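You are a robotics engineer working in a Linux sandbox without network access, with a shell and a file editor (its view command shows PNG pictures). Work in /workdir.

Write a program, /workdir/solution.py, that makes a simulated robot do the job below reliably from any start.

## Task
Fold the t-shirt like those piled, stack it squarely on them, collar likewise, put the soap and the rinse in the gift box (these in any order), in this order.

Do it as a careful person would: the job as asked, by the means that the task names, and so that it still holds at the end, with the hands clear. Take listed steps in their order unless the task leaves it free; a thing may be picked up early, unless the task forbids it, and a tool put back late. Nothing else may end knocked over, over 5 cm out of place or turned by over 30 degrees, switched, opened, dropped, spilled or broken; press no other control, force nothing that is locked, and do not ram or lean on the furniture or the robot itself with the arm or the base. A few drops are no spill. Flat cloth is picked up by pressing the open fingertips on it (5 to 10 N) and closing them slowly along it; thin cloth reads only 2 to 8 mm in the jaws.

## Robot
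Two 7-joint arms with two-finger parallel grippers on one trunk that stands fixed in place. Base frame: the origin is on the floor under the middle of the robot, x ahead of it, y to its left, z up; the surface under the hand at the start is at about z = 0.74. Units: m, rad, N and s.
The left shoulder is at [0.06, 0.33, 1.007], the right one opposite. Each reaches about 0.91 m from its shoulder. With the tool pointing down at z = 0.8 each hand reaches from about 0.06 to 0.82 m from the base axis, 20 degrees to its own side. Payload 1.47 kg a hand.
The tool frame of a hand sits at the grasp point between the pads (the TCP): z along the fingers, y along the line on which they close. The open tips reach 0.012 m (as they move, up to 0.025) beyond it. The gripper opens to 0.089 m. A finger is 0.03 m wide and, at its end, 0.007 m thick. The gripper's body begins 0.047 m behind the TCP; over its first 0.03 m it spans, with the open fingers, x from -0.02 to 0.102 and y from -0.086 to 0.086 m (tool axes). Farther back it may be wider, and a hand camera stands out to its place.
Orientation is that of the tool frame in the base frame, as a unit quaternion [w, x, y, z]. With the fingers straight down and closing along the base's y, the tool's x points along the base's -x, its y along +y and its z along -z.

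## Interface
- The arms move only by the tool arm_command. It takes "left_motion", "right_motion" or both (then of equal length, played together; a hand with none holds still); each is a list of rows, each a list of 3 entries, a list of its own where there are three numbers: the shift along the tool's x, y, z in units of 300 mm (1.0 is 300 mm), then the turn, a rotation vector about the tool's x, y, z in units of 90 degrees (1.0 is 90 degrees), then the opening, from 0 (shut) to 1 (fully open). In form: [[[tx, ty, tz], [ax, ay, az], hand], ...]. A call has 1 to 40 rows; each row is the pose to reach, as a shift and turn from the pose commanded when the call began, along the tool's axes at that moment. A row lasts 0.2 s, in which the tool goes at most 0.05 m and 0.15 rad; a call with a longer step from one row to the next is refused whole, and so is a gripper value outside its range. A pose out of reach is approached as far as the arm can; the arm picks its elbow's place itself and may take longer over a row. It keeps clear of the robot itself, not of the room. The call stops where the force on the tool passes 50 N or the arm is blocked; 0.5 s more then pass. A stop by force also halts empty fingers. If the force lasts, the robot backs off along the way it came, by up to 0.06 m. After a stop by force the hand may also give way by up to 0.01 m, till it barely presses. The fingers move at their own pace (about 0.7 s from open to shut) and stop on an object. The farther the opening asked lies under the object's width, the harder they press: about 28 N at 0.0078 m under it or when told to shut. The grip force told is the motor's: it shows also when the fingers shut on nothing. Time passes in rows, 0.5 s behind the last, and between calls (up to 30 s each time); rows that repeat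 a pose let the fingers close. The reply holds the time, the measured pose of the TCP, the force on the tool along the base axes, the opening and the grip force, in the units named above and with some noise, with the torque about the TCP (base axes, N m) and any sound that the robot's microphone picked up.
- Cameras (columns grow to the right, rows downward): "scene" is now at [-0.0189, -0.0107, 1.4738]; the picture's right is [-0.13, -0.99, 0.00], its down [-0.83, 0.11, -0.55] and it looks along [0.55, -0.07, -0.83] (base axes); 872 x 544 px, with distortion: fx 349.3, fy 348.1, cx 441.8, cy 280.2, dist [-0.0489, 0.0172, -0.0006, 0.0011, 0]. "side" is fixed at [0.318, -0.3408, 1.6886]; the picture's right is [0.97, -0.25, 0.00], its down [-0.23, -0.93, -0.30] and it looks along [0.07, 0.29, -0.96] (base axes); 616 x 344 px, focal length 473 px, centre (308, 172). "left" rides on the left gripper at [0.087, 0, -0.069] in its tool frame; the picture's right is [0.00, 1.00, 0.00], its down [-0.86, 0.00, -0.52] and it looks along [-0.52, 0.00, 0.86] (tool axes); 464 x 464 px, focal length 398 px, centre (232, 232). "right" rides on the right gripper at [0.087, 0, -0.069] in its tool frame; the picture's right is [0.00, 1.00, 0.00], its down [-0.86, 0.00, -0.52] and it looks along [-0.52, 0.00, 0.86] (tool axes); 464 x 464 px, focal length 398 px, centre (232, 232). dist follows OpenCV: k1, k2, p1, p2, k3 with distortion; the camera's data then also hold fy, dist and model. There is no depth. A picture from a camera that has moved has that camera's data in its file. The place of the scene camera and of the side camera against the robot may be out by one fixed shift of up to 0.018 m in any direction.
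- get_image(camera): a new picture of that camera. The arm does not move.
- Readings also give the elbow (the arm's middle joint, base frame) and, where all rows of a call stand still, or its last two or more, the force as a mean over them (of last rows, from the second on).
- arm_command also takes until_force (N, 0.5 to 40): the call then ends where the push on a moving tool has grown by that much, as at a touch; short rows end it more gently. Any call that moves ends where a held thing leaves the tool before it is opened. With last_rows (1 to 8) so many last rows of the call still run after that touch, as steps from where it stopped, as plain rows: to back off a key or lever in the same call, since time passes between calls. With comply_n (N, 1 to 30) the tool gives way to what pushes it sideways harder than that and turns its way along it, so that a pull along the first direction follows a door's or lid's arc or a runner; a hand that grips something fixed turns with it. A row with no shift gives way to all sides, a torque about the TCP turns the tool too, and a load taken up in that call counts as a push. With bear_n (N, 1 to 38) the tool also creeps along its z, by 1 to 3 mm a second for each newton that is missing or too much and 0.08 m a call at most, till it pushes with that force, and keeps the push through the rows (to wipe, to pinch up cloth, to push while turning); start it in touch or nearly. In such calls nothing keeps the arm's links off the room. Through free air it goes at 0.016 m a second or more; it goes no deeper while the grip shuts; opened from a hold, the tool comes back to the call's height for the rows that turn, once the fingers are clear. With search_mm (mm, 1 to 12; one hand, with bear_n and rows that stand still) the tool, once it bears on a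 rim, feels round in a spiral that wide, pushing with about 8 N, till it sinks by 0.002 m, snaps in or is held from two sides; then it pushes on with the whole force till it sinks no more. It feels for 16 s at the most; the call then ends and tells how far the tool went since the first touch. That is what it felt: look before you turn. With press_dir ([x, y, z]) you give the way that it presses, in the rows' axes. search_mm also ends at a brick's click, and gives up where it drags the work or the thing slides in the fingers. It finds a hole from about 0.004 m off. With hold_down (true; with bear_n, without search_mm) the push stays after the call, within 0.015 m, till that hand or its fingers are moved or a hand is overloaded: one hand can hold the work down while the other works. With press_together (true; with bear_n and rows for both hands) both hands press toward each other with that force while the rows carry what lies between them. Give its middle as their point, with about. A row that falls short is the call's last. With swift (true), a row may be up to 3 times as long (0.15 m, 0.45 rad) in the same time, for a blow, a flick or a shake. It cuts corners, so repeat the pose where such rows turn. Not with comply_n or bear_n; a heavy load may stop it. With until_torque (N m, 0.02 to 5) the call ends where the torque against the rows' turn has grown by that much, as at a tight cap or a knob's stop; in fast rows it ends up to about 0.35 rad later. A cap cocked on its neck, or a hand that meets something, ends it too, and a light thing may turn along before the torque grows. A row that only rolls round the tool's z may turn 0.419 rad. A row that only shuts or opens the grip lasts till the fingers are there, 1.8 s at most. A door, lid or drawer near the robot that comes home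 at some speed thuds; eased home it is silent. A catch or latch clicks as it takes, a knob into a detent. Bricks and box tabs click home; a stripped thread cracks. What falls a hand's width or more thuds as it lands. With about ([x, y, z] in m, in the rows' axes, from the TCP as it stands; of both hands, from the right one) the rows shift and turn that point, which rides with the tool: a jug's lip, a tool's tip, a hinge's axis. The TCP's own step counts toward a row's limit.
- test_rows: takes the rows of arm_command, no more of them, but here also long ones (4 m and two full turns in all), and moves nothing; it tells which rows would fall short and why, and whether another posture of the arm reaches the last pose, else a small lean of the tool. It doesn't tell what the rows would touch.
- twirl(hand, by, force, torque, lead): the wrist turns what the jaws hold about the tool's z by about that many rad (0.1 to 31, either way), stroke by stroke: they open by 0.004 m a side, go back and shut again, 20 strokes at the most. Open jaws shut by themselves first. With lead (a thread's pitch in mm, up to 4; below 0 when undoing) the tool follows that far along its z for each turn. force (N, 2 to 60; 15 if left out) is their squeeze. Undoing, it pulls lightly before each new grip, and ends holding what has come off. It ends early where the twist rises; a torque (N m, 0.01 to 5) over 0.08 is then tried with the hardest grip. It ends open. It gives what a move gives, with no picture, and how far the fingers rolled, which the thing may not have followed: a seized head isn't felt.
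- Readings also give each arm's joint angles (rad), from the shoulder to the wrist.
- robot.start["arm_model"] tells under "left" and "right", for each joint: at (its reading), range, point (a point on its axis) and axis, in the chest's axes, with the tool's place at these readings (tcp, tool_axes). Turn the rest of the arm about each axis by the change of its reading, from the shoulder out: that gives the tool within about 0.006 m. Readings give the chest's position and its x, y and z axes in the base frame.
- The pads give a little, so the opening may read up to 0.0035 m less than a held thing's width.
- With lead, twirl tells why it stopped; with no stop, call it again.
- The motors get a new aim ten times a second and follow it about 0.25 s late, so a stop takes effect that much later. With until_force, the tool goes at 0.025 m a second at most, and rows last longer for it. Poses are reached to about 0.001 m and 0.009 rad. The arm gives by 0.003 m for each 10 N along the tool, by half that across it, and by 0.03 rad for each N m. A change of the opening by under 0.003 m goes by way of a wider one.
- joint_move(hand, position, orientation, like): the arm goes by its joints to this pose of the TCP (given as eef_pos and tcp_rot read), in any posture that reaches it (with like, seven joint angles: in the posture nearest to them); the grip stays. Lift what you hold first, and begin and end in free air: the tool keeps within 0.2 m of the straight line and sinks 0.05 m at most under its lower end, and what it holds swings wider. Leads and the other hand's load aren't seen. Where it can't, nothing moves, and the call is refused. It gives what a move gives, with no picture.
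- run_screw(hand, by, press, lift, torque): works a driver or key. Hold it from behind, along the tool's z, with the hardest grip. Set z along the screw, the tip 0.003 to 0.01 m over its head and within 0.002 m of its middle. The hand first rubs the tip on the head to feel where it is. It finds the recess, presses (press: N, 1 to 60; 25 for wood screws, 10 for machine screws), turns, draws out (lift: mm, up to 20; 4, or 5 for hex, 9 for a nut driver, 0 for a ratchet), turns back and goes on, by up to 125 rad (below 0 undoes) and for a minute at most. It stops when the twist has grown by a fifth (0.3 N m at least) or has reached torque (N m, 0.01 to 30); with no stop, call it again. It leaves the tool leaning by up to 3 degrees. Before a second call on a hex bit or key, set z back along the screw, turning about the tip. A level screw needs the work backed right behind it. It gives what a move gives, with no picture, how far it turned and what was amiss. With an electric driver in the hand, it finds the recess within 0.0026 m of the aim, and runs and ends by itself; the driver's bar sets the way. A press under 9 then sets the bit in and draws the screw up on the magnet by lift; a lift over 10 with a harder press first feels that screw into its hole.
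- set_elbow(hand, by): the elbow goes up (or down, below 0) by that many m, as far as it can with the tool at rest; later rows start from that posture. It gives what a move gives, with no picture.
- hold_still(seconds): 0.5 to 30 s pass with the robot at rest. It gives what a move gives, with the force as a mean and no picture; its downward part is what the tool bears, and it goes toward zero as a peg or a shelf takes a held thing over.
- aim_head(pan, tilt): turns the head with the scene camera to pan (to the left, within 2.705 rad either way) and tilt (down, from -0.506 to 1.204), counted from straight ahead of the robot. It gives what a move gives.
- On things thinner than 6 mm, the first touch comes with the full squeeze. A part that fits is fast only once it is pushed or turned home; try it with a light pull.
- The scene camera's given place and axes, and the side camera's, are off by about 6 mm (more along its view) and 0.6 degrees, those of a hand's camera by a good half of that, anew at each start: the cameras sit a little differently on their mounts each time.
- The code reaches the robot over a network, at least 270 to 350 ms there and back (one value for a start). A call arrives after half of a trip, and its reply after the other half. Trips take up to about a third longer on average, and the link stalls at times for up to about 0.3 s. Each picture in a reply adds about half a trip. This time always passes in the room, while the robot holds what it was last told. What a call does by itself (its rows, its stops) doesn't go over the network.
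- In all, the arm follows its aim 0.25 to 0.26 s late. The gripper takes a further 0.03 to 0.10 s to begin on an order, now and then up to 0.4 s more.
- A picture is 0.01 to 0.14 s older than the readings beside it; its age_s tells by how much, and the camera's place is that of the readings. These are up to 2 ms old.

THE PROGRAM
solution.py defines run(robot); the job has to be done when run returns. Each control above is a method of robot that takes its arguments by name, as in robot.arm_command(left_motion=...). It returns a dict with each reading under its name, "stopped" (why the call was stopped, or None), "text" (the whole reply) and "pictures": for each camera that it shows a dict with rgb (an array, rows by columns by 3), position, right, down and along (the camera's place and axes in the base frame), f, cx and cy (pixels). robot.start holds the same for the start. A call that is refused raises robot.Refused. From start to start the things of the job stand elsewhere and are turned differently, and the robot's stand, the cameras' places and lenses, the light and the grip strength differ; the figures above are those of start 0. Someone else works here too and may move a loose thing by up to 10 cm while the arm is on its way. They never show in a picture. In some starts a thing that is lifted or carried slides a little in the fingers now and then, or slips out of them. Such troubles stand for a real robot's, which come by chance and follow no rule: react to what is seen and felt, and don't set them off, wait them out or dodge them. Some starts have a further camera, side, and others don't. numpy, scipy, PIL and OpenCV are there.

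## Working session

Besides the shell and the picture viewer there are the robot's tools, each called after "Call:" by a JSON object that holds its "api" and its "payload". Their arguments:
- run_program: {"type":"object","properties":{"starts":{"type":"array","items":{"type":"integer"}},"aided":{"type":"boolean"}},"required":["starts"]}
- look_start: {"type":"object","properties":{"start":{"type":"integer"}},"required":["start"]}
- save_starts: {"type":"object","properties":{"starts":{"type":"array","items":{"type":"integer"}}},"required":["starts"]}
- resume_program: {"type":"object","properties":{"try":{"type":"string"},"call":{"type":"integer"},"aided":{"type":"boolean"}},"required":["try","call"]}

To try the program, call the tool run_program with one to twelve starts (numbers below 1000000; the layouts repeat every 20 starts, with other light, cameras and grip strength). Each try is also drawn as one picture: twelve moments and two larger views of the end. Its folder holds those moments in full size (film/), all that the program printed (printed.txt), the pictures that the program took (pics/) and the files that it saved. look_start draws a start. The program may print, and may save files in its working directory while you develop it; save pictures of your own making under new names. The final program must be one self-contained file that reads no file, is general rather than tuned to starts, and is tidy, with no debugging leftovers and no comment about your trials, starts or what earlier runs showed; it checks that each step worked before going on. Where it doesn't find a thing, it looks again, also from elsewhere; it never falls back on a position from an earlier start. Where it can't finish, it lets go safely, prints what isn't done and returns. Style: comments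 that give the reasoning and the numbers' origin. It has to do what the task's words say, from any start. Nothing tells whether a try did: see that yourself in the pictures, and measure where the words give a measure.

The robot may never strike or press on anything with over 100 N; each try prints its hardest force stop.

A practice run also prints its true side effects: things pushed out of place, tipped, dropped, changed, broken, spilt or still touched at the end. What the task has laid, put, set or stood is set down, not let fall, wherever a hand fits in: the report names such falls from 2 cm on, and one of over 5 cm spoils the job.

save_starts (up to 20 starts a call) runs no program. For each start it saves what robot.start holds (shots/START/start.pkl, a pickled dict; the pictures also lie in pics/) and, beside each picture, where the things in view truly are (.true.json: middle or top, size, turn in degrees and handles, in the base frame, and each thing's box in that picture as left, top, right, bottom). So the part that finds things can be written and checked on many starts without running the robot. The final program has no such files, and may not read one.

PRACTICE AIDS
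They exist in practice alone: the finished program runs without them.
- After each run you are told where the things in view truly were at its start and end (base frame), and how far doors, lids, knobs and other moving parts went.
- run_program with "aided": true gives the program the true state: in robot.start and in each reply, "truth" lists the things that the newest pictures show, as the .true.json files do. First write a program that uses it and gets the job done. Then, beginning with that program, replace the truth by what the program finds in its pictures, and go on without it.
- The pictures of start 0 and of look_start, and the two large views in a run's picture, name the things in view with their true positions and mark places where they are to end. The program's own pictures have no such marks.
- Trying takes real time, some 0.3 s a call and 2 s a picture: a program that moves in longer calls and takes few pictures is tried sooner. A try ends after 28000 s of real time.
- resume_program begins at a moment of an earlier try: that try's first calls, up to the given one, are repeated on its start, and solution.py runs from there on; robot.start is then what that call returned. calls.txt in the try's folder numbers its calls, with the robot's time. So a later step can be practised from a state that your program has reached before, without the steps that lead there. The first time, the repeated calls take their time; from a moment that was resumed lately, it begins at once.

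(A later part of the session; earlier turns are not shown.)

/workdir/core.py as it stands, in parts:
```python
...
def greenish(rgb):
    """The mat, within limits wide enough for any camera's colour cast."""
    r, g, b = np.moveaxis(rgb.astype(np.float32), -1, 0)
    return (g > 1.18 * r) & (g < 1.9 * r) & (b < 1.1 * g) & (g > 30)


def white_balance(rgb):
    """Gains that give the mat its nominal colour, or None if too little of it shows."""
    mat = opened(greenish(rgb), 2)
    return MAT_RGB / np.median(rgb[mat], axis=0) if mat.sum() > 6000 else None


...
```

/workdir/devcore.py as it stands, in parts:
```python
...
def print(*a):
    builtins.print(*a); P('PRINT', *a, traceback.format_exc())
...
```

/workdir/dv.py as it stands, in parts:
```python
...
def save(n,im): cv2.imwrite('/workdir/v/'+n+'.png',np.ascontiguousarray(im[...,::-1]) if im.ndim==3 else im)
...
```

Call:
{"api": "run_program", "payload": {"starts": [592,593,594,595,596,597,598,599,600,601,602,603]}}

```text
start 592: the program ran to its end; ended at 385 s after 163 calls; force stops 0; side effects: none; picture: runs/042_start592/film.png
truly, at the start (base frame, m): tie-dyed t-shirt middle [0.505, 0.016, 0.772], its own corners (two of the hem, then the upper outer ends) [[0.584, 0.021, 0.741], [0.512, 0.012, 0.741], [0.456, 0.114, 0.741], [0.56, -0.061, 0.741]], the middle of its top edge [0.421, 0.038, 0.745], 21% lying open; soap middle [0.537, -0.272, 0.761], turned 150.0 degrees; gift box top [0.398, -0.283, 0.753], turned -90.0 degrees; rinse middle [0.689, -0.236, 0.758], turned 89.0 degrees; bandana middle [0.636, -0.46, 0.765], its own corners [[0.615, -0.48, 0.741], [0.542, -0.407, 0.747], [0.622, -0.509, 0.765], [0.758, -0.466, 0.741]], 17% lying open; gift box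 middle [0.398, -0.283, 0.766], turned -90.0 degrees; gift board middle [0.468, -0.283, 0.744], turned -90.0 degrees
truly, at the end (base frame, m): tie-dyed t-shirt middle [0.42, 0.393, 0.826], its own corners (two of the hem, then the upper outer ends) [[0.546, 0.463, 0.81], [0.518, 0.361, 0.824], [0.394, 0.357, 0.826], [0.44, 0.436, 0.824]], the middle of its top edge [0.521, 0.369, 0.825], 27% lying open; soap middle [0.43, -0.299, 0.765], turned 90.0 degrees; gift box top [0.396, -0.283, 0.753], turned -90.0 degrees; rinse middle [0.361, -0.266, 0.771], turned -180.0 degrees; bandana middle [0.636, -0.46, 0.765], its own corners [[0.615, -0.48, 0.741], [0.542, -0.407, 0.747], [0.622, -0.509, 0.765], [0.758, -0.466, 0.741]], 17% lying open; folded stock shirt middle [0.416, 0.396, 0.801], turned -96.0 degrees; folded stock shirt middle [0.415, 0.389, 0.78], turned -94.0 degrees; folded stock shirt middle [0.425, 0.388, 0.759], turned -97.0 degrees; gift board middle [0.468, -0.283, 0.744], turned -90.0 degrees; market board middle [0.423, 0.393, 0.744], turned -95.0 degrees; gift box middle [0.396, -0.283, 0.766], turned -90.0 degrees

start 593: the program ran to its end; ended at 348 s after 154 calls; force stops 0; side effects: none; picture: runs/042_start593/film.png
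truly, at the start (base frame, m): tie-dyed t-shirt middle [0.461, 0.034, 0.772], its own corners (two of the hem, then the upper outer ends) [[0.382, 0.03, 0.741], [0.454, 0.038, 0.741], [0.51, -0.064, 0.741], [0.406, 0.111, 0.741]], the middle of its top edge [0.545, 0.012, 0.745], 20% lying open; soap middle [0.476, -0.292, 0.761], turned 77.0 degrees; gift box top [0.352, -0.275, 0.753], turned -101.0 degrees; rinse middle [0.584, -0.291, 0.785], turned 124.0 degrees; bandana middle [0.586, -0.46, 0.765], its own corners [[0.565, -0.48, 0.741], [0.492, -0.407, 0.747], [0.572, -0.509, 0.765], [0.708, -0.466, 0.741]], 17% lying open; gift board middle [0.421, -0.289, 0.744], turned -101.0 degrees; gift box middle [0.352, -0.275, 0.766], turned -101.0 degrees; folded stock shirt middle [0.422, 0.349, 0.801], turned -87.0 degrees; folded stock shirt middle [0.422, 0.343, 0.78], turned -86.0 degrees; folded stock shirt middle [0.434, 0.35, 0.759], turned -89.0 degrees; market board middle [0.426, 0.348, 0.744], turned -88.0 degrees
truly, at the end (base frame, m): tie-dyed t-shirt middle [0.41, 0.344, 0.825], its own corners (two of the hem, then the upper outer ends) [[0.509, 0.406, 0.815], [0.494, 0.322, 0.827], [0.403, 0.304, 0.831], [0.435, 0.396, 0.827]], the middle of its top edge [0.519, 0.331, 0.813], 26% lying open; soap middle [0.38, -0.293, 0.765], turned 79.0 degrees; gift box top [0.352, -0.275, 0.753], turned -101.0 degrees; rinse middle [0.317, -0.268, 0.789], turned 113.0 degrees; bandana middle [0.586, -0.46, 0.765], its own corners [[0.565, -0.48, 0.741], [0.492, -0.407, 0.747], [0.572, -0.509, 0.765], [0.708, -0.466, 0.741]], 17% lying open; folded stock shirt middle [0.422, 0.349, 0.801], turned -87.0 degrees; folded stock shirt middle [0.422, 0.343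, 0.78], turned -86.0 degrees; folded stock shirt middle [0.434, 0.35, 0.759], turned -89.0 degrees; market board middle [0.426, 0.348, 0.744], turned -88.0 degrees; gift board middle [0.421, -0.289, 0.744], turned -101.0 degrees; gift box middle [0.352, -0.275, 0.766], turned -101.0 degrees

start 594: the program ran to its end; ended at 735 s after 341 calls; force stops 0; side effects: none; picture: runs/042_start594/film.png
truly, at the start (base frame, m): tie-dyed t-shirt middle [0.555, -0.084, 0.772], its own corners (two of the hem, then the upper outer ends) [[0.634, -0.08, 0.741], [0.562, -0.088, 0.741], [0.506, 0.014, 0.741], [0.61, -0.161, 0.741]], the middle of its top edge [0.471, -0.062, 0.745], 21% lying open; soap middle [0.682, -0.353, 0.761], turned 8.0 degrees; gift box top [0.524, -0.321, 0.753], turned -179.0 degrees; rinse middle [0.65, -0.227, 0.776], turned 119.0 degrees; folded stock shirt middle [0.522, 0.219, 0.801], turned -97.0 degrees; folded stock shirt middle [0.52, 0.213, 0.78], turned -95.0 degrees; gift box middle [0.524, -0.321, 0.766], turned -179.0 degrees; gift board middle [0.518, -0.383, 0.744], turned -90.0 degrees; folded stock shirt middle [0.53, 0.211, 0.759], turned -98.0 degrees; market board middle [0.526, 0.217, 0.744], turned -97.0 degrees
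truly, at the end (base frame, m): tie-dyed t-shirt middle [0.517, 0.222, 0.824], its own corners (two of the hem, then the upper outer ends) [[0.576, 0.244, 0.818], [0.578, 0.191, 0.828], [0.585, 0.171, 0.82], [0.562, 0.286, 0.824]], the middle of its top edge [0.638, 0.228, 0.812], 32% lying open; soap middle [0.486, -0.592, 0.752], turned -1.0 degrees; gift box top [0.518, -0.322, 0.753], turned 180.0 degrees; rinse middle [0.531, -0.363, 0.789], turned 51.0 degrees; bandana middle [0.686, -0.56, 0.765], its own corners [[0.665, -0.58, 0.741], [0.592, -0.507, 0.747], [0.672, -0.609, 0.765], [0.808, -0.566, 0.741]], 17% lying open; gift board middle [0.515, -0.39, 0.744], turned -92.0 degrees; gift box middle [0.518, -0.322, 0.766], turned 180.0 degrees; folded stock shirt middle [0.522, 0.218, 0.801], turned -97.0 degrees; folded stock shirt middle [0.52, 0.213, 0.78], turned -95.0 degrees; folded stock shirt middle [0.53, 0.211, 0.759], turned -98.0 degrees; market board middle [0.526, 0.217, 0.744], turned -97.0 degrees
Stopped: the soap would not go into the gift box.
Not done: put the soap and the rinse in the gift box.

start 595: the program ran to its end; ended at 400 s after 169 calls; force stops 0; side effects: none; picture: runs/042_start595/film.png
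truly, at the start (base frame, m): tie-dyed t-shirt middle [0.461, -0.016, 0.772], its own corners (two of the hem, then the upper outer ends) [[0.382, -0.02, 0.741], [0.454, -0.012, 0.741], [0.51, -0.114, 0.741], [0.406, 0.061, 0.741]], the middle of its top edge [0.545, -0.038, 0.745], 20% lying open; soap middle [0.611, -0.237, 0.757], turned 171.0 degrees; gift box top [0.357, -0.313, 0.753], turned -90.0 degrees; rinse middle [0.656, -0.345, 0.758], turned -87.0 degrees; bandana middle [0.586, -0.51, 0.765], its own corners [[0.565, -0.53, 0.741], [0.492, -0.457, 0.747], [0.572, -0.559, 0.765], [0.709, -0.516, 0.741]], 17% lying open; gift box middle [0.357, -0.313, 0.766], turned -90.0 degrees; gift board middle [0.427, -0.313, 0.744], turned -90.0 degrees; folded stock shirt middle [0.42, 0.308, 0.801], turned -88.0 degrees; folded stock shirt middle [0.419, 0.302, 0.78], turned -87.0 degrees
truly, at the end (base frame, m): tie-dyed t-shirt middle [0.419, 0.311, 0.825], its own corners (two of the hem, then the upper outer ends) [[0.515, 0.357, 0.823], [0.527, 0.293, 0.818], [0.402, 0.235, 0.832], [0.464, 0.384, 0.82]], the middle of its top edge [0.53, 0.306, 0.817], 27% lying open; soap middle [0.387, -0.328, 0.765], turned 89.0 degrees; gift box top [0.353, -0.313, 0.753], turned -90.0 degrees; rinse middle [0.316, -0.313, 0.771], turned -180.0 degrees; bandana middle [0.586, -0.51, 0.765], its own corners [[0.565, -0.53, 0.741], [0.492, -0.457, 0.747], [0.572, -0.559, 0.765], [0.709, -0.516, 0.741]], 17% lying open; folded stock shirt middle [0.419, 0.308, 0.801], turned -88.0 degrees; folded stock shirt middle [0.419, 0.302, 0.78], turned -87.0 degrees; folded stock shirt middle [0.43, 0.308, 0.759], turned -90.0 degrees; gift board middle [0.427, -0.313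, 0.744], turned -90.0 degrees; market board middle [0.424, 0.307, 0.744], turned -88.0 degrees; gift box middle [0.353, -0.313, 0.766], turned -90.0 degrees

start 596: the program ran to its end; ended at 52 s after 29 calls; force stops 0; side effects: none; picture: runs/042_start596/film.png
truly, at the start (base frame, m): tie-dyed t-shirt middle [0.611, -0.016, 0.772], its own corners (two of the hem, then the upper outer ends) [[0.532, -0.02, 0.741], [0.604, -0.012, 0.741], [0.66, -0.114, 0.741], [0.556, 0.061, 0.741]], the middle of its top edge [0.695, -0.038, 0.745], 20% lying open; soap middle [0.711, -0.371, 0.761], turned 47.0 degrees; gift box top [0.519, -0.339, 0.753], turned -89.0 degrees; rinse middle [0.698, -0.204, 0.758], turned -178.0 degrees; gift box middle [0.519, -0.339, 0.766], turned -89.0 degrees; gift board middle [0.589, -0.337, 0.744], turned -89.0 degrees; folded stock shirt middle [0.551, 0.356, 0.801], turned -72.0 degrees; folded stock shirt middle [0.552, 0.351, 0.78], turned -71.0 degrees; folded stock shirt middle [0.561, 0.361, 0.759], turned -74.0 degrees; market board middle [0.556, 0.357, 0.744], turned -73.0 degrees
truly, at the end (base frame, m): tie-dyed t-shirt middle [0.611, -0.016, 0.772], its own corners (two of the hem, then the upper outer ends) [[0.532, -0.02, 0.741], [0.604, -0.012, 0.741], [0.66, -0.114, 0.741], [0.556, 0.061, 0.741]], the middle of its top edge [0.695, -0.038, 0.745], 20% lying open; soap middle [0.711, -0.371, 0.761], turned 47.0 degrees; gift box top [0.519, -0.339, 0.753], turned -89.0 degrees; rinse middle [0.698, -0.204, 0.758], turned -178.0 degrees; folded stock shirt middle [0.551, 0.356, 0.801], turned -72.0 degrees; folded stock shirt middle [0.552, 0.351, 0.78], turned -71.0 degrees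; bandana middle [0.736, -0.51, 0.765], its own corners [[0.715, -0.53, 0.741], [0.642, -0.457, 0.747], [0.722, -0.559, 0.765], [0.859, -0.516, 0.741]], 17% lying open; folded stock shirt middle [0.561, 0.361, 0.759], turned -74.0 degrees; gift board middle [0.589, -0.337, 0.744], turned -89.0 degrees; market board middle [0.556, 0.357, 0.744], turned -73.0 degrees; gift box middle [0.519, -0.339, 0.766], turned -89.0 degrees
Stopped: the gift box is not to be seen.
Not done: look over the table; make room for the t-shirt; fold the t-shirt and stack it on the pile; put the soap and the rinse in the gift box.

start 597: the program ran to its end; ended at 515 s after 238 calls; force stops 0; side effects: none; picture: runs/042_start597/film.png
truly, at the start (base frame, m): tie-dyed t-shirt middle [0.455, -0.034, 0.772], its own corners (two of the hem, then the upper outer ends) [[0.534, -0.03, 0.741], [0.462, -0.038, 0.741], [0.406, 0.064, 0.741], [0.51, -0.111, 0.741]], the middle of its top edge [0.371, -0.012, 0.745], 21% lying open; soap middle [0.599, -0.345, 0.757], turned 177.0 degrees; gift box top [0.348, -0.333, 0.753], turned -90.0 degrees; rinse middle [0.484, -0.271, 0.785], turned -179.0 degrees; gift box middle [0.348, -0.333, 0.766], turned -90.0 degrees; gift board middle [0.418, -0.333, 0.744], turned -90.0 degrees; folded stock shirt middle [0.441, 0.287, 0.801], turned -62.0 degrees; folded stock shirt middle [0.443, 0.281, 0.78], turned -61.0 degrees; folded stock shirt middle [0.449, 0.286, 0.759], turned -63.0 degrees; bandana middle [0.586, -0.51, 0.765], its own corners [[0.565, -0.53, 0.741], [0.492, -0.457, 0.747], [0.572, -0.559, 0.765], [0.708, -0.516, 0.741]], 17% lying open; market board middle [0.446, 0.288, 0.744], turned -62.0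 degrees
truly, at the end (base frame, m): tie-dyed t-shirt middle [0.44, 0.281, 0.825], its own corners (two of the hem, then the upper outer ends) [[0.505, 0.346, 0.822], [0.515, 0.269, 0.814], [0.49, 0.299, 0.816], [0.45, 0.343, 0.83]], the middle of its top edge [0.529, 0.354, 0.813], 29% lying open; soap middle [0.377, -0.352, 0.765], turned -90.0 degrees; gift box top [0.349, -0.336, 0.753], turned -90.0 degrees; rinse middle [0.309, -0.328, 0.789], turned -135.0 degrees; bandana middle [0.586, -0.51, 0.765], its own corners [[0.565, -0.53, 0.741], [0.492, -0.457, 0.747], [0.572, -0.559, 0.765], [0.708, -0.516, 0.741]], 17% lying open; folded stock shirt middle [0.441, 0.287, 0.801], turned -62.0 degrees; folded stock shirt middle [0.443, 0.281, 0.78], turned -61.0 degrees; folded stock shirt middle [0.449, 0.286, 0.759], turned -63.0 degrees; market board middle [0.446, 0.288, 0.744], turned -62.0 degrees; gift board middle [0.414, -0.324, 0.744], turned -90.0 degrees; gift box middle [0.349, -0.336, 0.766], turned -90.0 degrees

start 598: the program ran to its end; ended at 407 s after 179 calls; force stops 0; side effects: none; picture: runs/042_start598/film.png
truly, at the start (base frame, m): tie-dyed t-shirt middle [0.511, 0.034, 0.772], its own corners (two of the hem, then the upper outer ends) [[0.432, 0.03, 0.741], [0.504, 0.038, 0.741], [0.56, -0.064, 0.741], [0.456, 0.111, 0.741]], the middle of its top edge [0.595, 0.012, 0.745], 20% lying open; soap middle [0.666, -0.233, 0.758], turned -111.0 degrees; gift box top [0.411, -0.288, 0.753], turned -87.0 degrees; rinse middle [0.536, -0.31, 0.785], turned -157.0 degrees; gift box middle [0.411, -0.288, 0.766], turned -87.0 degrees; gift board middle [0.481, -0.285, 0.744], turned -87.0 degrees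; folded stock shirt middle [0.466, 0.351, 0.801], turned -109.0 degrees; folded stock shirt middle [0.463, 0.346, 0.78], turned -108.0 degrees; bandana middle [0.636, -0.46, 0.765], its own corners [[0.615, -0.48, 0.741], [0.542, -0.407, 0.747], [0.622, -0.509, 0.765], [0.758, -0.466, 0.741]], 17% lying open; folded stock shirt middle [0.473, 0.348, 0.759], turned -111.0 degrees; market board middle [0.47, 0.349, 0.744], turned -109.0 degrees
truly, at the end (base frame, m): tie-dyed t-shirt middle [0.456, 0.358, 0.825], its own corners (two of the hem, then the upper outer ends) [[0.559, 0.359, 0.821], [0.52, 0.3, 0.82], [0.452, 0.262, 0.832], [0.477, 0.384, 0.828]], the middle of its top edge [0.562, 0.334, 0.817], 27% lying open; soap middle [0.378, -0.303, 0.765], turned -88.0 degrees; gift box top [0.411, -0.288, 0.753], turned -87.0 degrees; rinse middle [0.447, -0.285, 0.789], turned -154.0 degrees; bandana middle [0.636, -0.46, 0.765], its own corners [[0.615, -0.48, 0.741], [0.542, -0.407, 0.747], [0.622, -0.509, 0.765], [0.758, -0.466, 0.741]], 17% lying open; folded stock shirt middle [0.466, 0.351, 0.801], turned -109.0 degrees; folded stock shirt middle [0.463, 0.346, 0.78], turned -108.0 degrees; folded stock shirt middle [0.473, 0.348, 0.759], turned -111.0 degrees; market board middle [0.47, 0.349, 0.744], turned -109.0 degrees; gift board middle [0.481, -0.285, 0.744], turned -87.0 degrees; gift box middle [0.411, -0.288, 0.766], turned -87.0 degrees

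start 599: the program ran to its end; ended at 397 s after 180 calls; force stops 0; side effects: none; picture: runs/042_start599/film.png
truly, at the start (base frame, m): tie-dyed t-shirt middle [0.461, 0.034, 0.772], its own corners (two of the hem, then the upper outer ends) [[0.382, 0.03, 0.741], [0.454, 0.038, 0.741], [0.51, -0.064, 0.741], [0.406, 0.111, 0.741]], the middle of its top edge [0.545, 0.012, 0.745], 20% lying open; soap middle [0.6, -0.284, 0.758], turned -145.0 degrees; gift box top [0.35, -0.304, 0.753], turned -91.0 degrees; rinse middle [0.479, -0.177, 0.776], turned 48.0 degrees; bandana middle [0.586, -0.46, 0.765], its own corners [[0.565, -0.48, 0.741], [0.492, -0.407, 0.747], [0.572, -0.509, 0.765], [0.708, -0.466, 0.741]], 17% lying open; gift board middle [0.42, -0.305, 0.744], turned -91.0 degrees; gift box middle [0.35, -0.304, 0.766], turned -91.0 degrees; folded stock shirt middle [0.409, 0.353, 0.801], turned -95.0 degrees
truly, at the end (base frame, m): tie-dyed t-shirt middle [0.402, 0.347, 0.826], its own corners (two of the hem, then the upper outer ends) [[0.532, 0.418, 0.815], [0.489, 0.308, 0.818], [0.41, 0.288, 0.819], [0.378, 0.377, 0.817]], the middle of its top edge [0.511, 0.352, 0.815], 27% lying open; soap middle [0.376, -0.32, 0.765], turned -92.0 degrees; gift box top [0.351, -0.303, 0.753], turned -91.0 degrees; rinse middle [0.313, -0.292, 0.789], turned 71.0 degrees; bandana middle [0.586, -0.46, 0.765], its own corners [[0.565, -0.48, 0.741], [0.492, -0.407, 0.747], [0.572, -0.509, 0.765], [0.708, -0.466, 0.741]], 17% lying open; folded stock shirt middle [0.409, 0.353, 0.801], turned -95.0 degrees; folded stock shirt middle [0.408, 0.348, 0.78], turned -94.0 degrees; folded stock shirt middle [0.418, 0.347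, 0.759], turned -97.0 degrees; market board middle [0.413, 0.352, 0.744], turned -95.0 degrees; gift board middle [0.42, -0.305, 0.744], turned -91.0 degrees; gift box middle [0.351, -0.303, 0.766], turned -91.0 degrees

start 600: the program ran to its end; ended at 1363 s after 496 calls; force stops 0; side effects: none; picture: runs/042_start600/film.png
truly, at the start (base frame, m): tie-dyed t-shirt middle [0.455, 0.016, 0.772], its own corners (two of the hem, then the upper outer ends) [[0.534, 0.02, 0.741], [0.462, 0.012, 0.741], [0.406, 0.114, 0.741], [0.51, -0.061, 0.741]], the middle of its top edge [0.371, 0.038, 0.745], 21% lying open; soap middle [0.541, -0.335, 0.761], turned -105.0 degrees; gift box top [0.348, -0.294, 0.753], turned -93.0 degrees; rinse middle [0.579, -0.168, 0.758], turned 179.0 degrees; bandana middle [0.586, -0.46, 0.765], its own corners [[0.565, -0.48, 0.741], [0.492, -0.407, 0.747], [0.572, -0.509, 0.765], [0.708, -0.466, 0.741]], 17% lying open; gift box middle [0.348, -0.294, 0.766], turned -93.0 degrees; gift board middle [0.418, -0.297, 0.744], turned -93.0 degrees
truly, at the end (base frame, m): tie-dyed t-shirt middle [0.424, 0.397, 0.825], its own corners (two of the hem, then the upper outer ends) [[0.528, 0.418, 0.817], [0.487, 0.314, 0.813], [0.468, 0.383, 0.816], [0.503, 0.429, 0.824]], the middle of its top edge [0.519, 0.337, 0.813], 28% lying open; soap middle [0.392, -0.303, 0.765], turned 177.0 degrees; gift box top [0.348, -0.294, 0.753], turned -93.0 degrees; rinse middle [0.324, -0.285, 0.771], turned 177.0 degrees; bandana middle [0.586, -0.46, 0.765], its own corners [[0.565, -0.48, 0.741], [0.492, -0.407, 0.747], [0.572, -0.509, 0.765], [0.708, -0.466, 0.741]], 17% lying open; folded stock shirt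 middle [0.423, 0.398, 0.801], turned -114.0 degrees; folded stock shirt middle [0.42, 0.393, 0.78], turned -112.0 degrees; folded stock shirt middle [0.429, 0.397, 0.759], turned -115.0 degrees; market board middle [0.426, 0.395, 0.744], turned -114.0 degrees; gift board middle [0.418, -0.297, 0.744], turned -93.0 degrees; gift box middle [0.348, -0.294, 0.766], turned -93.0 degrees

start 601: the program ran to its end; ended at 393 s after 174 calls; force stops 0; side effects: none; picture: runs/042_start601/film.png
truly, at the start (base frame, m): tie-dyed t-shirt middle [0.511, 0.084, 0.772], its own corners (two of the hem, then the upper outer ends) [[0.432, 0.08, 0.741], [0.504, 0.088, 0.741], [0.56, -0.014, 0.741], [0.456, 0.161, 0.741]], the middle of its top edge [0.595, 0.062, 0.745], 20% lying open; soap middle [0.6, -0.248, 0.761], turned -6.0 degrees; gift box top [0.428, -0.24, 0.753], turned -91.0 degrees; rinse middle [0.615, -0.181, 0.785], turned 94.0 degrees; gift box middle [0.428, -0.24, 0.766], turned -91.0 degrees; gift board middle [0.498, -0.242, 0.744], turned -91.0 degrees; bandana middle [0.636, -0.41, 0.765], its own corners [[0.615, -0.43, 0.741], [0.542, -0.357, 0.747], [0.622, -0.459, 0.765], [0.758, -0.416, 0.741]], 17% lying open
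truly, at the end (base frame, m): tie-dyed t-shirt middle [0.472, 0.435, 0.825], its own corners (two of the hem, then the upper outer ends) [[0.537, 0.518, 0.814], [0.534, 0.444, 0.827], [0.514, 0.403, 0.824], [0.498, 0.45, 0.83]], the middle of its top edge [0.576, 0.474, 0.813], 29% lying open; soap middle [0.462, -0.26, 0.765], turned -91.0 degrees; gift box top [0.428, -0.24, 0.753], turned -91.0 degrees; rinse middle [0.394, -0.25, 0.789], turned 94.0 degrees; bandana middle [0.636, -0.41, 0.765], its own corners [[0.615, -0.43, 0.741], [0.542, -0.357, 0.747], [0.622, -0.459, 0.765], [0.758, -0.416, 0.741]], 17% lying open; folded stock shirt middle [0.484, 0.439, 0.801], turned -64.0 degrees; folded stock shirt middle [0.485, 0.433, 0.78], turned -63.0 degrees; folded stock shirt middle [0.492, 0.438, 0.759], turned -66.0 degrees; market board middle [0.488, 0.44, 0.744], turned -64.0 degrees; gift board middle [0.498, -0.242, 0.744], turned -91.0 degrees; gift box middle [0.428, -0.24, 0.766], turned -91.0 degrees

start 602: the program ran to its end; ended at 669 s after 278 calls; force stops 0; side effects: none; picture: runs/042_start602/film.png
truly, at the start (base frame, m): tie-dyed t-shirt middle [0.555, -0.084, 0.772], its own corners (two of the hem, then the upper outer ends) [[0.634, -0.08, 0.741], [0.562, -0.088, 0.741], [0.506, 0.014, 0.741], [0.61, -0.161, 0.741]], the middle of its top edge [0.471, -0.062, 0.745], 21% lying open; soap middle [0.631, -0.292, 0.758], turned 132.0 degrees; gift box top [0.43, -0.394, 0.753], turned -89.0 degrees; rinse middle [0.665, -0.432, 0.785], turned -140.0 degrees; gift box middle [0.43, -0.394, 0.766], turned -89.0 degrees; gift board middle [0.5, -0.392, 0.744], turned -89.0 degrees; folded stock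 shirt middle [0.525, 0.205, 0.801], turned -87.0 degrees; folded stock shirt middle [0.524, 0.199, 0.78], turned -86.0 degrees; bandana middle [0.686, -0.56, 0.765], its own corners [[0.665, -0.58, 0.741], [0.592, -0.507, 0.747], [0.672, -0.609, 0.765], [0.808, -0.566, 0.741]], 17% lying open; folded stock shirt middle [0.536, 0.206, 0.759], turned -89.0 degrees; market board middle [0.529, 0.204, 0.744], turned -87.0 degrees
truly, at the end (base frame, m): tie-dyed t-shirt middle [0.528, 0.204, 0.824], its own corners (two of the hem, then the upper outer ends) [[0.614, 0.232, 0.821], [0.606, 0.196, 0.823], [0.569, 0.141, 0.827], [0.568, 0.254, 0.82]], the middle of its top edge [0.639, 0.215, 0.811], 28% lying open; soap middle [0.454, -0.407, 0.765], turned 90.0 degrees; gift box top [0.43, -0.395, 0.753], turned -90.0 degrees; rinse middle [0.394, -0.4, 0.789], turned -118.0 degrees; bandana middle [0.686, -0.56, 0.765], its own corners [[0.665, -0.58, 0.741], [0.592, -0.507, 0.747], [0.672, -0.609, 0.765], [0.808, -0.566, 0.741]], 17% lying open; gift board middle [0.505, -0.404, 0.744], turned -88.0 degrees; folded stock shirt middle [0.524, 0.205, 0.801], turned -87.0 degrees; gift box middle [0.43, -0.395, 0.766], turned -90.0 degrees; folded stock shirt middle [0.524, 0.199, 0.78], turned -86.0 degrees; folded stock shirt middle [0.536, 0.206, 0.759], turned -89.0 degrees; market board middle [0.529, 0.204, 0.744], turned -87.0 degrees

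start 603: the program ran to its end; ended at 420 s after 185 calls; force stops 0; side effects: none; picture: runs/042_start603/film.png
truly, at the start (base frame, m): tie-dyed t-shirt middle [0.511, 0.034, 0.772], its own corners (two of the hem, then the upper outer ends) [[0.432, 0.03, 0.741], [0.504, 0.038, 0.741], [0.56, -0.064, 0.741], [0.456, 0.111, 0.741]], the middle of its top edge [0.595, 0.012, 0.745], 20% lying open; soap middle [0.591, -0.113, 0.752], turned 98.0 degrees; gift box top [0.388, -0.302, 0.753], turned -89.0 degrees; rinse middle [0.501, -0.359, 0.785], turned -171.0 degrees; gift box middle [0.388, -0.302, 0.766], turned -89.0 degrees; gift board middle [0.458, -0.301, 0.744], turned -89.0 degrees; bandana middle [0.636, -0.46, 0.765], its own corners [[0.615, -0.48, 0.741], [0.542, -0.407, 0.747], [0.622, -0.509, 0.765], [0.758, -0.466, 0.741]], 17% lying open
truly, at the end (base frame, m): tie-dyed t-shirt middle [0.447, 0.426, 0.825], its own corners (two of the hem, then the upper outer ends) [[0.558, 0.486, 0.828], [0.532, 0.401, 0.826], [0.459, 0.412, 0.825], [0.486, 0.511, 0.825]], the middle of its top edge [0.546, 0.386, 0.822], 28% lying open; soap middle [0.418, -0.315, 0.765], turned 90.0 degrees; gift box top [0.388, -0.302, 0.753], turned -89.0 degrees; rinse middle [0.354, -0.294, 0.789], turned -148.0 degrees; bandana middle [0.636, -0.46, 0.765], its own corners [[0.615, -0.48, 0.741], [0.542, -0.407, 0.747], [0.622, -0.509, 0.765], [0.758, -0.466, 0.741]], 17% lying open; folded stock shirt middle [0.451, 0.427, 0.801], turned -98.0 degrees; folded stock shirt middle [0.449, 0.422, 0.78], turned -97.0 degrees; folded stock shirt middle [0.459, 0.418, 0.759], turned -100.0 degrees; market board middle [0.455, 0.426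, 0.744], turned -98.0 degrees; gift board middle [0.458, -0.301, 0.744], turned -89.0 degrees; gift box middle [0.388, -0.302, 0.766], turned -89.0 degrees
```

```bash
cd /workdir; ls runs/042_start596/pics | grep png | tr '\n' ' '; echo; ls runs/042_start594/pics | grep png | tr '\n' ' '; sed -n 700,728p core.py; grep -n "def locate" -A32 core.py | head -60; sed -n 838,885p core.py; python - <<'E'
from PIL import Image
import glob
s=Image.new('RGB',(1600,1200))
a=[f for f in sorted(glob.glob('runs/042_start596/pics/*.png')) if '/000' not in f][-8:]
b=[f for f in sorted(glob.glob('runs/042_start594/pics/*.png'))][-28::2][:12]
from PIL import ImageDraw
for i,f in enumerate(a+b):
    im=Image.open(f).convert('RGB'); im.thumbnail((320,300)); ImageDraw.Draw(im).text((3,3),f[14:17]+f[22:],fill=(255,255,0)); s.paste(im,(i%5*320,i//5*300))
s.save('v/a.png')
E
```

```text
000_left.png 000_right.png 000_scene.png 000_side.png 007_scene.png 009_left.png 012_left.png 014_left.png 018_right.png 021_right.png 025_left.png 028_right.png 031_right.png 036_left.png 
000_left.png 000_right.png 000_scene.png 000_side.png 005_scene.png 007_left.png 010_left.png 012_left.png 016_right.png 019_right.png 021_right.png 024_right.png 026_right.png 029_right.png 031_right.png 034_right.png 047_right.png 050_right.png 062_right.png 065_right.png 067_right.png 081_right.png 084_right.png 096_right.png 098_right.png 100_right.png 104_scene.png 106_left.png 123_left.png 125_left.png 142_left.png 155_left.png 168_left.png 170_left.png 182_left.png 195_left.png 209_left.png 212_left.png 214_left.png 225_scene.png 227_left.png 230_right.png 232_right.png 234_right.png 236_right.png 247_right.png 249_right.png 251_right.png 253_right.png 255_right.png 257_right.png 260_right.png 264_right.png 266_right.png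 268_right.png 270_right.png 272_right.png 275_right.png 277_right.png 281_right.png 287_right.png 293_right.png 295_right.png 297_right.png 299_right.png 301_right.png 303_right.png 305_right.png 310_right.png 312_right.png 314_right.png 316_right.png 318_right.png 320_right.png 322_right.png 324_right.png 327_right.png 329_right.png 331_right.png 333_right.png 337_right.png 339_right.png 341_right.png 343_right.png 346_right.png 348_right.png 350_right.png 352_right.png 354_right.png 356_right.png 358_right.png 360_right.png 364_right.png 367_right.png 369_right.png 371_right.png 373_right.png 375_right.png 377_right.png 379_right.png 381_right.png 383_right.png 385_right.png 387_right.png             return Block(body.centre, body.angle, (2 * BOTTLE_LENGTH - BOTTLE_BODY, BOTTLE_WIDTH), body.top)
    return None


def cardboard(view):
    """Red over green is 1.25 on the gift box and 1.03 on the table."""
    return (view.red > 1.15 * view.green) & (view.red > 1.5) & (view.rgb[..., 0] > 35)


def find_box(cam, centre, half):
    """A well filled brown rectangle of about 0.15 by 0.125 m."""
    view = View(cam, centre, half, RIM)
    for part in blobs(opened(filled(closed(opened(cardboard(view), 1), 2)), 6)):
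        box = rectangle(view.grid[part], RIM)
        if box.size[1] > 0.09 and box.size[0] < 0.2 and view.area(part) > 0.7 * box.size.prod():
            return box
    return None


def bare_table(view):
    """The beige table top has 1.29 and 1.24; the limits take in its paint stains."""
    return (view.red > 1.1) & (view.red < 1.55) & (view.green > 1.12) & (view.rgb[..., 1] > 90)


def right_edge(view):
    """The y to which the table is seen to reach. The wall is a paler beige, so only the full colour counts."""
    bare = bare_table(view)
    return view.grid[opened(bare & (view.red > np.median(view.red[bare]) - 0.04), 4), 1].min()

874:    def locate(self, name):
875-        """Finds a thing from close above; if it is not where it was last seen, from high over the table first."""
876-        finder, thing = FINDERS[name], self.things.get(name)
877-        for lookout in [None] + ([thing.centre] if thing else []) + list(LOOKOUTS):
878-            if lookout is not None:
879-                thing = finder(self.look_down(lookout), lookout, 0.33)
880-            for _ in range(3):
881-                if thing is None:
882-                    break
883-                aim = thing.centre
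884-                thing = finder(self.look_down(aim, LOW), aim, 0.16)
885-                if thing and norm(thing.centre - aim) < 0.02:
886-                    self.things[name] = thing
887-                    return thing
888-        raise Trouble(f'the {name} is not to be seen')
889-
890-    @staticmethod
891-    def stock_pose(cam, centre, z):
892-        view = View(cam, centre, 0.26, z)
893-        if not view.dyed().any():
894-            return Pose(centre, 0, FRONT, math.inf)
895-        view.set_cloth(view.dyed())
896-        return STOCK.find(view, (FRONT,))
897-
898:    def locate_pile(self):
899-        """The top shirt's place and collar. Its height is where the lines of sight from two places 0.14 m apart meet."""
900-        z, aims = TABLE + 0.06, [self.things['pile'].centre] if 'pile' in self.things else []
901-        for aim in aims + [None] + list(LOOKOUTS[::-1]):
902-            if aim is None:
903-                aim = STOCK.find(self.overview(z), (FRONT,)).at(STOCK.anchor)
904-            cams = [self.look_down(aim + [0, side], 0.5, 'left' if aim[1] > -0.1 else 'right') for side in (0.07, -0.07)]
905-            poses = [self.stock_pose(cam, aim, z) for cam in cams]
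906-            if max(pose.misfit for pose in poses) < 0.2:
907-                seen = np.array([xyz(pose.at(STOCK.anchor), z) for pose in poses])
908-                heights = np.arange(TABLE, TABLE + 0.16, 0.001)
909-                points = np.array([[slide(cam, point, h) for cam, point in zip(cams, seen)] for h in heights])
910-                centre = points[np.argmin(norm(points[:, 0] - points[:, 1]))].mean(0)
911-                # The Block is 0.005 m larger all round, for the shirts underneath and the bulge of the top one.
912-                angle = heading(poses[0].ev + poses[1].ev) + STOCK_SKEW
913-                self.things['pile'] = Block(centre, angle, FOLDED + 0.01, centre[2] + 0.005)
914-                return self.things['pile']
915-        raise Trouble('the pile is not to be seen')
916-
917:    def locate_near_edge(self):
918-        """The mat lies along the table's near edge, 0.02 m from it."""
919-        for aim in np.array([(0.45, 0), (0.4, -0.15), (0.4, 0.15)]):
920-            view = View(self.look_down(aim, hand='left'), aim)
921-            mat = opened(greenish(view.rgb), 2)
922-            if view.area(mat) > 0.02:
923-                return view.grid[mat, 0].min() - 0.02
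924-        raise Trouble("the table's edge is not to be seen")
925-
926-    def survey(self):
927-        self.robot.aim_head(pan=0, tilt=0.95)
928-        self.arms.move(each(HANDS, z=1.05, yaw=math.pi))
929-        self.locate_pile()
930-        self.near_edge = self.locate_near_edge()
931-        gifts_and_box = [self.locate(name) for name in FINDERS]
932-        self.box_home = self.things['gift box']
933-        # Beyond the box, on the side away from the shirt, is where things can be put out of the way.
    def picture(self, camera):
        """A new picture, with the white balance of the last one in which this camera saw the mat."""
        cam = dict(self.robot.get_image(camera=camera)['pictures'][camera])
        for key in ('position', 'right', 'down', 'along'):
            cam[key] = np.array(cam[key], float)
        gain = white_balance(cam['rgb'])
        if gain is not None:
            self.gains[camera] = gain
        cam['gain'] = self.gains.get(camera, np.ones(3))
        return cam

    @staticmethod
    def hand_for(xy):
        return 'left' if xy[1] > 0.1 else 'right'

    def look_down(self, xy, height=HIGH, hand=None, z=TABLE):
        """A picture from straight over a place, where a wrong height shifts nothing, or from as near as the hand reaches."""
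        hand = hand or self.hand_for(xy)
        toward = unit(SHOULDER[hand][:2] - xy)
        for back in np.arange(0, 0.5, 0.02):
            lean = np.array([CAMERA_SLANT, 0]) - toward * math.atan2(back, height)
            tip = xyz(xy + back * toward, z + height) + attitude(math.pi, lean) @ ([0, 0, TIP] - CAMERA_IN_TOOL)
            if arm_shape(hand, tip, math.pi, lean[None], FULL_GAP)[1][0] < MAX_STRETCH:
                break
        self.approach({hand: dict(p=tip, yaw=math.pi, lean=lean, gap=FULL_GAP)})
        return self.picture(hand)

    def overview(self, z):
        """The whole table from the head, with all dyed cloth marked."""
        self.park()
        view = View(self.picture('scene'), (0.55, 0), 0.7, z, 0.004)
        if not view.dyed().any():
            raise Trouble('no t-shirt is to be seen')
        view.set_cloth(view.dyed())
        return view

    def locate(self, name):
        """Finds a thing from close above; if it is not where it was last seen, from high over the table first."""
        finder, thing = FINDERS[name], self.things.get(name)
        for lookout in [None] + ([thing.centre] if thing else []) + list(LOOKOUTS):
            if lookout is not None:
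                thing = finder(self.look_down(lookout), lookout, 0.33)
            for _ in range(3):
                if thing is None:
                    break
                aim = thing.centre
                thing = finder(self.look_down(aim, LOW), aim, 0.16)
                if thing and norm(thing.centre - aim) < 0.02:
```

View /workdir/v/a.png

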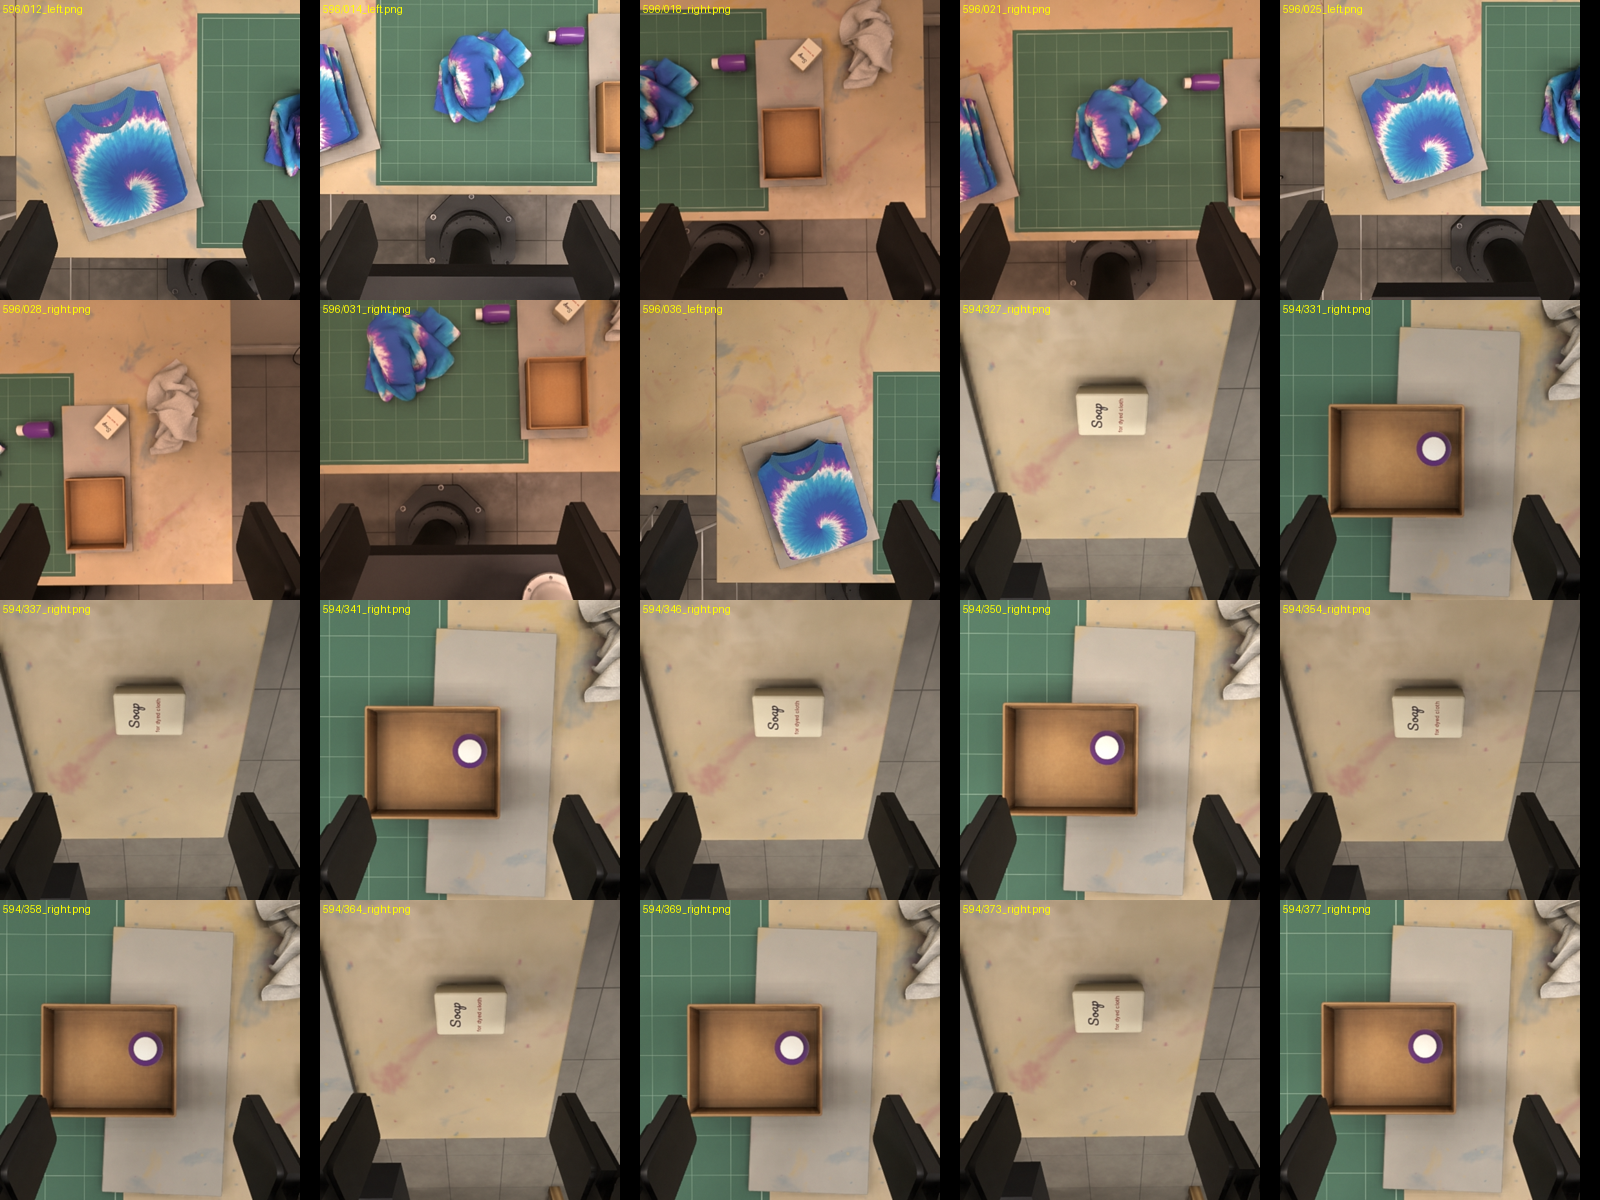

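```bash
cd /workdir; grep -n "^def greenish" -A24 core.py; grep -n "greenish" core.py; sed -n 944,1083p core.py; cat rp.py; python - <<'E'
import numpy as np, glob, cv2, core
for f in sorted(glob.glob('runs/042_start596/pics/0[123]*.png')):
    rgb=cv2.imread(f)[...,::-1]; print(f[-14:], core.greenish(rgb).mean().round(3), core.white_balance(rgb))
rgb=cv2.imread('runs/042_start596/pics/021_right.png')[...,::-1]; print(rgb[280:330,120:300].reshape(-1,3).mean(0), rgb[5:30,120:300].reshape(-1,3).mean(0))
rgb=cv2.imread('runs/042_start596/pics/018_right.png')[...,::-1]; print(rgb[250:300,20:150].reshape(-1,3).mean(0), rgb[200:300,330:420].reshape(-1,3).mean(0))
E
```

```text
418:def greenish(rgb):
419-    """The mat, within limits wide enough for any camera's colour cast."""
420-    r, g, b = np.moveaxis(rgb.astype(np.float32), -1, 0)
421-    return (g > 1.18 * r) & (g < 1.9 * r) & (b < 1.1 * g) & (g > 30)
422-
423-
424-def white_balance(rgb):
425-    """Gains that give the mat its nominal colour, or None if too little of it shows."""
426-    mat = opened(greenish(rgb), 2)
427-    return MAT_RGB / np.median(rgb[mat], axis=0) if mat.sum() > 6000 else None
428-
429-
430-def features(cloth, red, green):
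431-    """What is matched: being cloth, and its two colour ratios, centred and scaled to a like spread."""
432-    cloth = cloth.astype(np.float32)
433-    return np.dstack([cloth, cloth * (red - 0.45) * 1.3, cloth * (green - 0.68) * 2.6]).astype(np.float32)
434-
435-
436-class View:
437-    """A picture redrawn as a map of the level plane at height z, with x up and y to the left."""
438-
439-    def __init__(self, cam, centre, half=0.36, z=TABLE + 0.004, res=0.002):
440-        self.cam, self.centre, self.z, self.res, self.n = cam, np.array(centre[:2], float), z, res, round(half / res)
441-        k = np.arange(-self.n, self.n + 1)
442-        self.grid = self.centre - res * np.stack(np.meshgrid(k, k, indexing='ij'), -1)
418:def greenish(rgb):
426:    mat = opened(greenish(rgb), 2)
735:    elsewhere = (opened(bare_table(view) | greenish(view.rgb), 2) & ~grey) | (view.seen & ~table)
921:            mat = opened(greenish(view.rgb), 2)
# The flat shirt is 0.324 m wide at the body and 0.42 to 0.5 m over the sleeves, as these curl or not. Below the first
# width there is no room to grip the sleeves; the second is enough.
NARROW_LANE, WIDE_LANE = 0.42, 0.465
# A push well above the force reading's noise of about 1 N, and too light to harm anything.
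TOUCH = 2.5


class Gift:
    """The soap or the rinse, handled by one hand."""

    def __init__(self, bench, name):
        self.bench, self.arms, self.name = bench, bench.arms, name
        # For the present hold: the size across and along the closing line, and the tips' height over its underside.
        self.hand = self.size = self.foot = None
        self.attempts = 0

    def held(self):
        return self.size[1] - 0.008 < self.arms.gap(self.hand) < self.size[1] + 0.006

    def move(self, **goal):
        return self.arms.move({self.hand: goal}, step=0.03)

    def feel_down(self, near, lowest):
        """Lowers the hand until it touches, and tells the height reached. From near on it creeps, since stops come late."""
        self.arms.move({self.hand: dict(z=near), 'step': 0.005}, {self.hand: dict(z=lowest), 'step': 0.0015}, until_force=TOUCH)
        return self.arms.tip(self.hand)[2]

    def withdraw(self, gap):
        self.move(gap=gap)
        self.move(z=TABLE + 0.14)

    def best_hold(self, thing, height):
        """The way to the thing, the opening, and the thing's size across and along the closing line.

        The narrow side and a wide opening are best; it takes less where a neighbour leaves the fingers no room."""
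        others, holds = self.bench.blocks(self.name), [(thing.angle + math.pi / 2, thing.size, 0)]
        if self.name == 'soap':
            holds.append((thing.angle, thing.size[::-1], 0.6))
        elif thing.size[0] == thing.size[1]:
            holds = [(closing, thing.size, 0) for closing in np.arange(8) * math.pi / 8]
        options = []
        for (closing, size, extra), (slack, risk) in itertools.product(holds, ((0.022, 0), (0.013, 0.3))):
            gap = size[1] + slack
            cost, ways, _ = plan([[Stop(xyz(thing.centre, height), closing, pinch=True, gap=gap)]], others, (self.hand,))
            # A finger is 0.03 m wide and 0.007 m thick.
            fingers = Block(thing.centre, closing, (gap + 0.014, 0.03), height).corners()
            rim = np.vstack([np.linspace(*fingers[:2], 3), np.linspace(*fingers[2:], 3)])
            room = min(block.distance(rim).min() for block in others)
            options.append((cost + extra + risk + 100 * max(0.012 - room, 0), ways[0], gap, size))
        return cheapest(options)[1:]

    def pick(self):
        """Grips the thing where it was last located, and tells whether it is in the hand."""
        thing = self.bench.things[self.name]
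        self.hand, tall = self.bench.hand_for(thing.centre), thing.top > TABLE + 0.06
        # What stands is gripped at its middle; that keeps its top under the gripper's body.
        self.foot = 0.028 if tall else 0.004
        way, gap, self.size = self.best_hold(thing, TABLE + self.foot)
        self.bench.approach(amended(way, z=TABLE + 0.13, gap=gap))
        # Someone may have moved it while the hand was on its way.
        again = FINDERS[self.name](self.bench.picture(self.hand), thing.centre, 0.08)
        if again is None or norm(again.centre - thing.centre) > 0.014:
            return False
        self.move(z=thing.top + 0.008)
        # What lies is gripped just above its support, be it the table or the board; the tips reach farther as they shut.
        low = self.feel_down(TABLE + self.foot, TABLE + self.foot) if tall else self.feel_down(TABLE + 0.012, TABLE - 0.008)
        if low < thing.top - 0.012:
            self.move(z=low + (0 if tall else TIP - tip_reach(gap) + self.foot))
            self.move(gap=0)
            if self.held():
                return True
        self.withdraw(gap)
        return False

    def carry(self, xy, closing):
        """Takes the thing over xy without tilting it, as low as what is on the way allows, so that a slip does no harm."""
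        start, others = self.arms.state[self.hand].copy(), self.bench.blocks(self.name)
        path = np.linspace(start[:2], xy, 20)
        z = max([TABLE + 0.02] + [block.top for block in others if block.distance(path).min() < 0.055]) + 0.018 + self.foot
        goal = xyz(xy, TABLE + 0.01 + self.foot)

        def lean(yaw):
            return norm(start[4:6]) * along(heading(start[4:6]) + yaw - start[3])

        def cost(yaw):
            return twist(self.hand, goal, yaw) + strain(self.hand, goal, yaw, lean(yaw)[None], self.size[1], others)[1][0]

        yaws = np.linspace(start[3], min(closing + math.pi * np.arange(-3.5, 5), key=cost), 6)
        arrived = self.arms.move(*[{self.hand: dict(p=xyz(place, z), yaw=yaw, lean=lean(yaw))}
                                   for place, yaw in zip(np.linspace(start[:2], xy, 6), yaws)], step=0.03)
        self.bench.things[self.name].centre = self.arms.tip(self.hand)[:2]
        return arrived and self.held()

    def set_down(self, ground, fussy=False):
        """Lowers the thing until it bears, and lets go; if fussy, not where it bears on a rim or on the other gift."""
        rest, start = ground + self.foot, self.arms.tip(self.hand)[2]
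        if self.held() and self.feel_down(rest + 0.008, rest - 0.025) > rest + 0.016 and fussy and self.held():
            self.move(z=start)
            return False
        self.withdraw(self.size[1] + 0.01)
        return True

    def free_place(self, *zones):
        """A spot of bare table near the gift box that is out of the zones, within easy reach and roomy for the hand."""
        view, things = self.bench.beside_box, self.bench.things
        bare = closed(opened(bare_table(view), 2), 5) & (view.grid[..., 1] > self.bench.right_edge)
        room = cv2.distanceTransform(np.pad(bare, 1).astype(np.uint8), cv2.DIST_L2, 5)[1:-1:4, 1:-1:4].ravel() * view.res
        spots = view.grid[::4, ::4].reshape(-1, 2)
        reach = norm(spots - SHOULDER[self.bench.hand_for(view.centre)][:2])
        # Next to the other gift the whole gripper, 0.086 m to a side, must fit; next to the rest the open fingers.
        other = things['rinse' if self.name == 'soap' else 'soap']
        flaws = ([5 * (0.05 - room), np.abs(reach - 0.47) - 0.18, (0.11 - other.distance(spots)) / 2]
                 + [0.065 - block.distance(spots) for block in self.bench.blocks(self.name) + list(zones)])
        return spots[np.argmin(norm(spots - things['gift box'].centre) + 15 * np.maximum(flaws, 0).sum(0))]

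    def put_down_at(self, spot):
        if self.held():
            self.carry(spot, self.arms.state[self.hand][3] + math.pi / 2)
        self.set_down(TABLE)

    def put_aside(self, *zones):
        """Takes the thing half a bottle's length clear of the zones that shirt and box sweep, unless no spot is better."""
        for _ in range(8):
            spot = self.free_place(*zones)
            here, there = np.min([zone.distance([self.bench.things[self.name].centre, spot]) for zone in zones], 0)
            if here > min(0.045, there - 0.02):
                return
            if self.pick():
                self.put_down_at(spot)
            self.bench.locate(self.name)
        raise Trouble(f'the {self.name} would not get out of the way')

    def place_in(self, box):
        """The place and closing line in the box that leave most room round the thing and the opening fingers."""
        length, width = self.size
        rim = np.array([(a * length / 2, b * width / 2) for a in (-1, 0, 1) for b in (-1, 1)]
                       + [(a * 0.015, b * (width / 2 + 0.014)) for a in (-1, 0, 1) for b in (-1, 1)])
        inside = [block for block in self.bench.blocks(self.name, 'gift box') if box.distance(block.centre) < 0]
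        offsets = np.array(list(itertools.product(np.arange(-0.05, 0.051, 0.002), repeat=2)))
        options = []
"""Dry replay of a try's pictures with dev logging; lists calls with the real durations."""
import sys,os
from replay import *
for d in sys.argv[1:]:
    w='/tmp/f/'+d; os.makedirs(w,exist_ok=True); os.chdir(w)
    if os.path.exists('log.txt'): os.remove('log.txt')
    Fake.start_text=''
    m=mod('/workdir/devcore.py'); r=Fake('/workdir/runs/'+d); r.start['text']=''; r.r['text']=''
    try: m.work(r)
    except End as e: print('end',e)
    pickle.dump(r.calls,open('calls.pkl','wb'))
s/012_left.png 0.22 [0.8        0.92436975 0.9375    ]
s/014_left.png 0.356 [0.74226804 0.86614173 0.87378641]
/018_right.png 0.011 None
/021_right.png 0.006 None
s/025_left.png 0.193 [0.7826087  0.90909091 0.92783505]
/028_right.png 0.001 None
/031_right.png 0.008 None
s/036_left.png 0.109 [0.85714286 0.99099099 1.        ]
[86.37444444 98.27822222 72.56055556] [214.56755556 155.90733333 108.75422222]
[78.96630769 90.61630769 66.98092308] [192.38377778 141.50455556 104.241     ]
```

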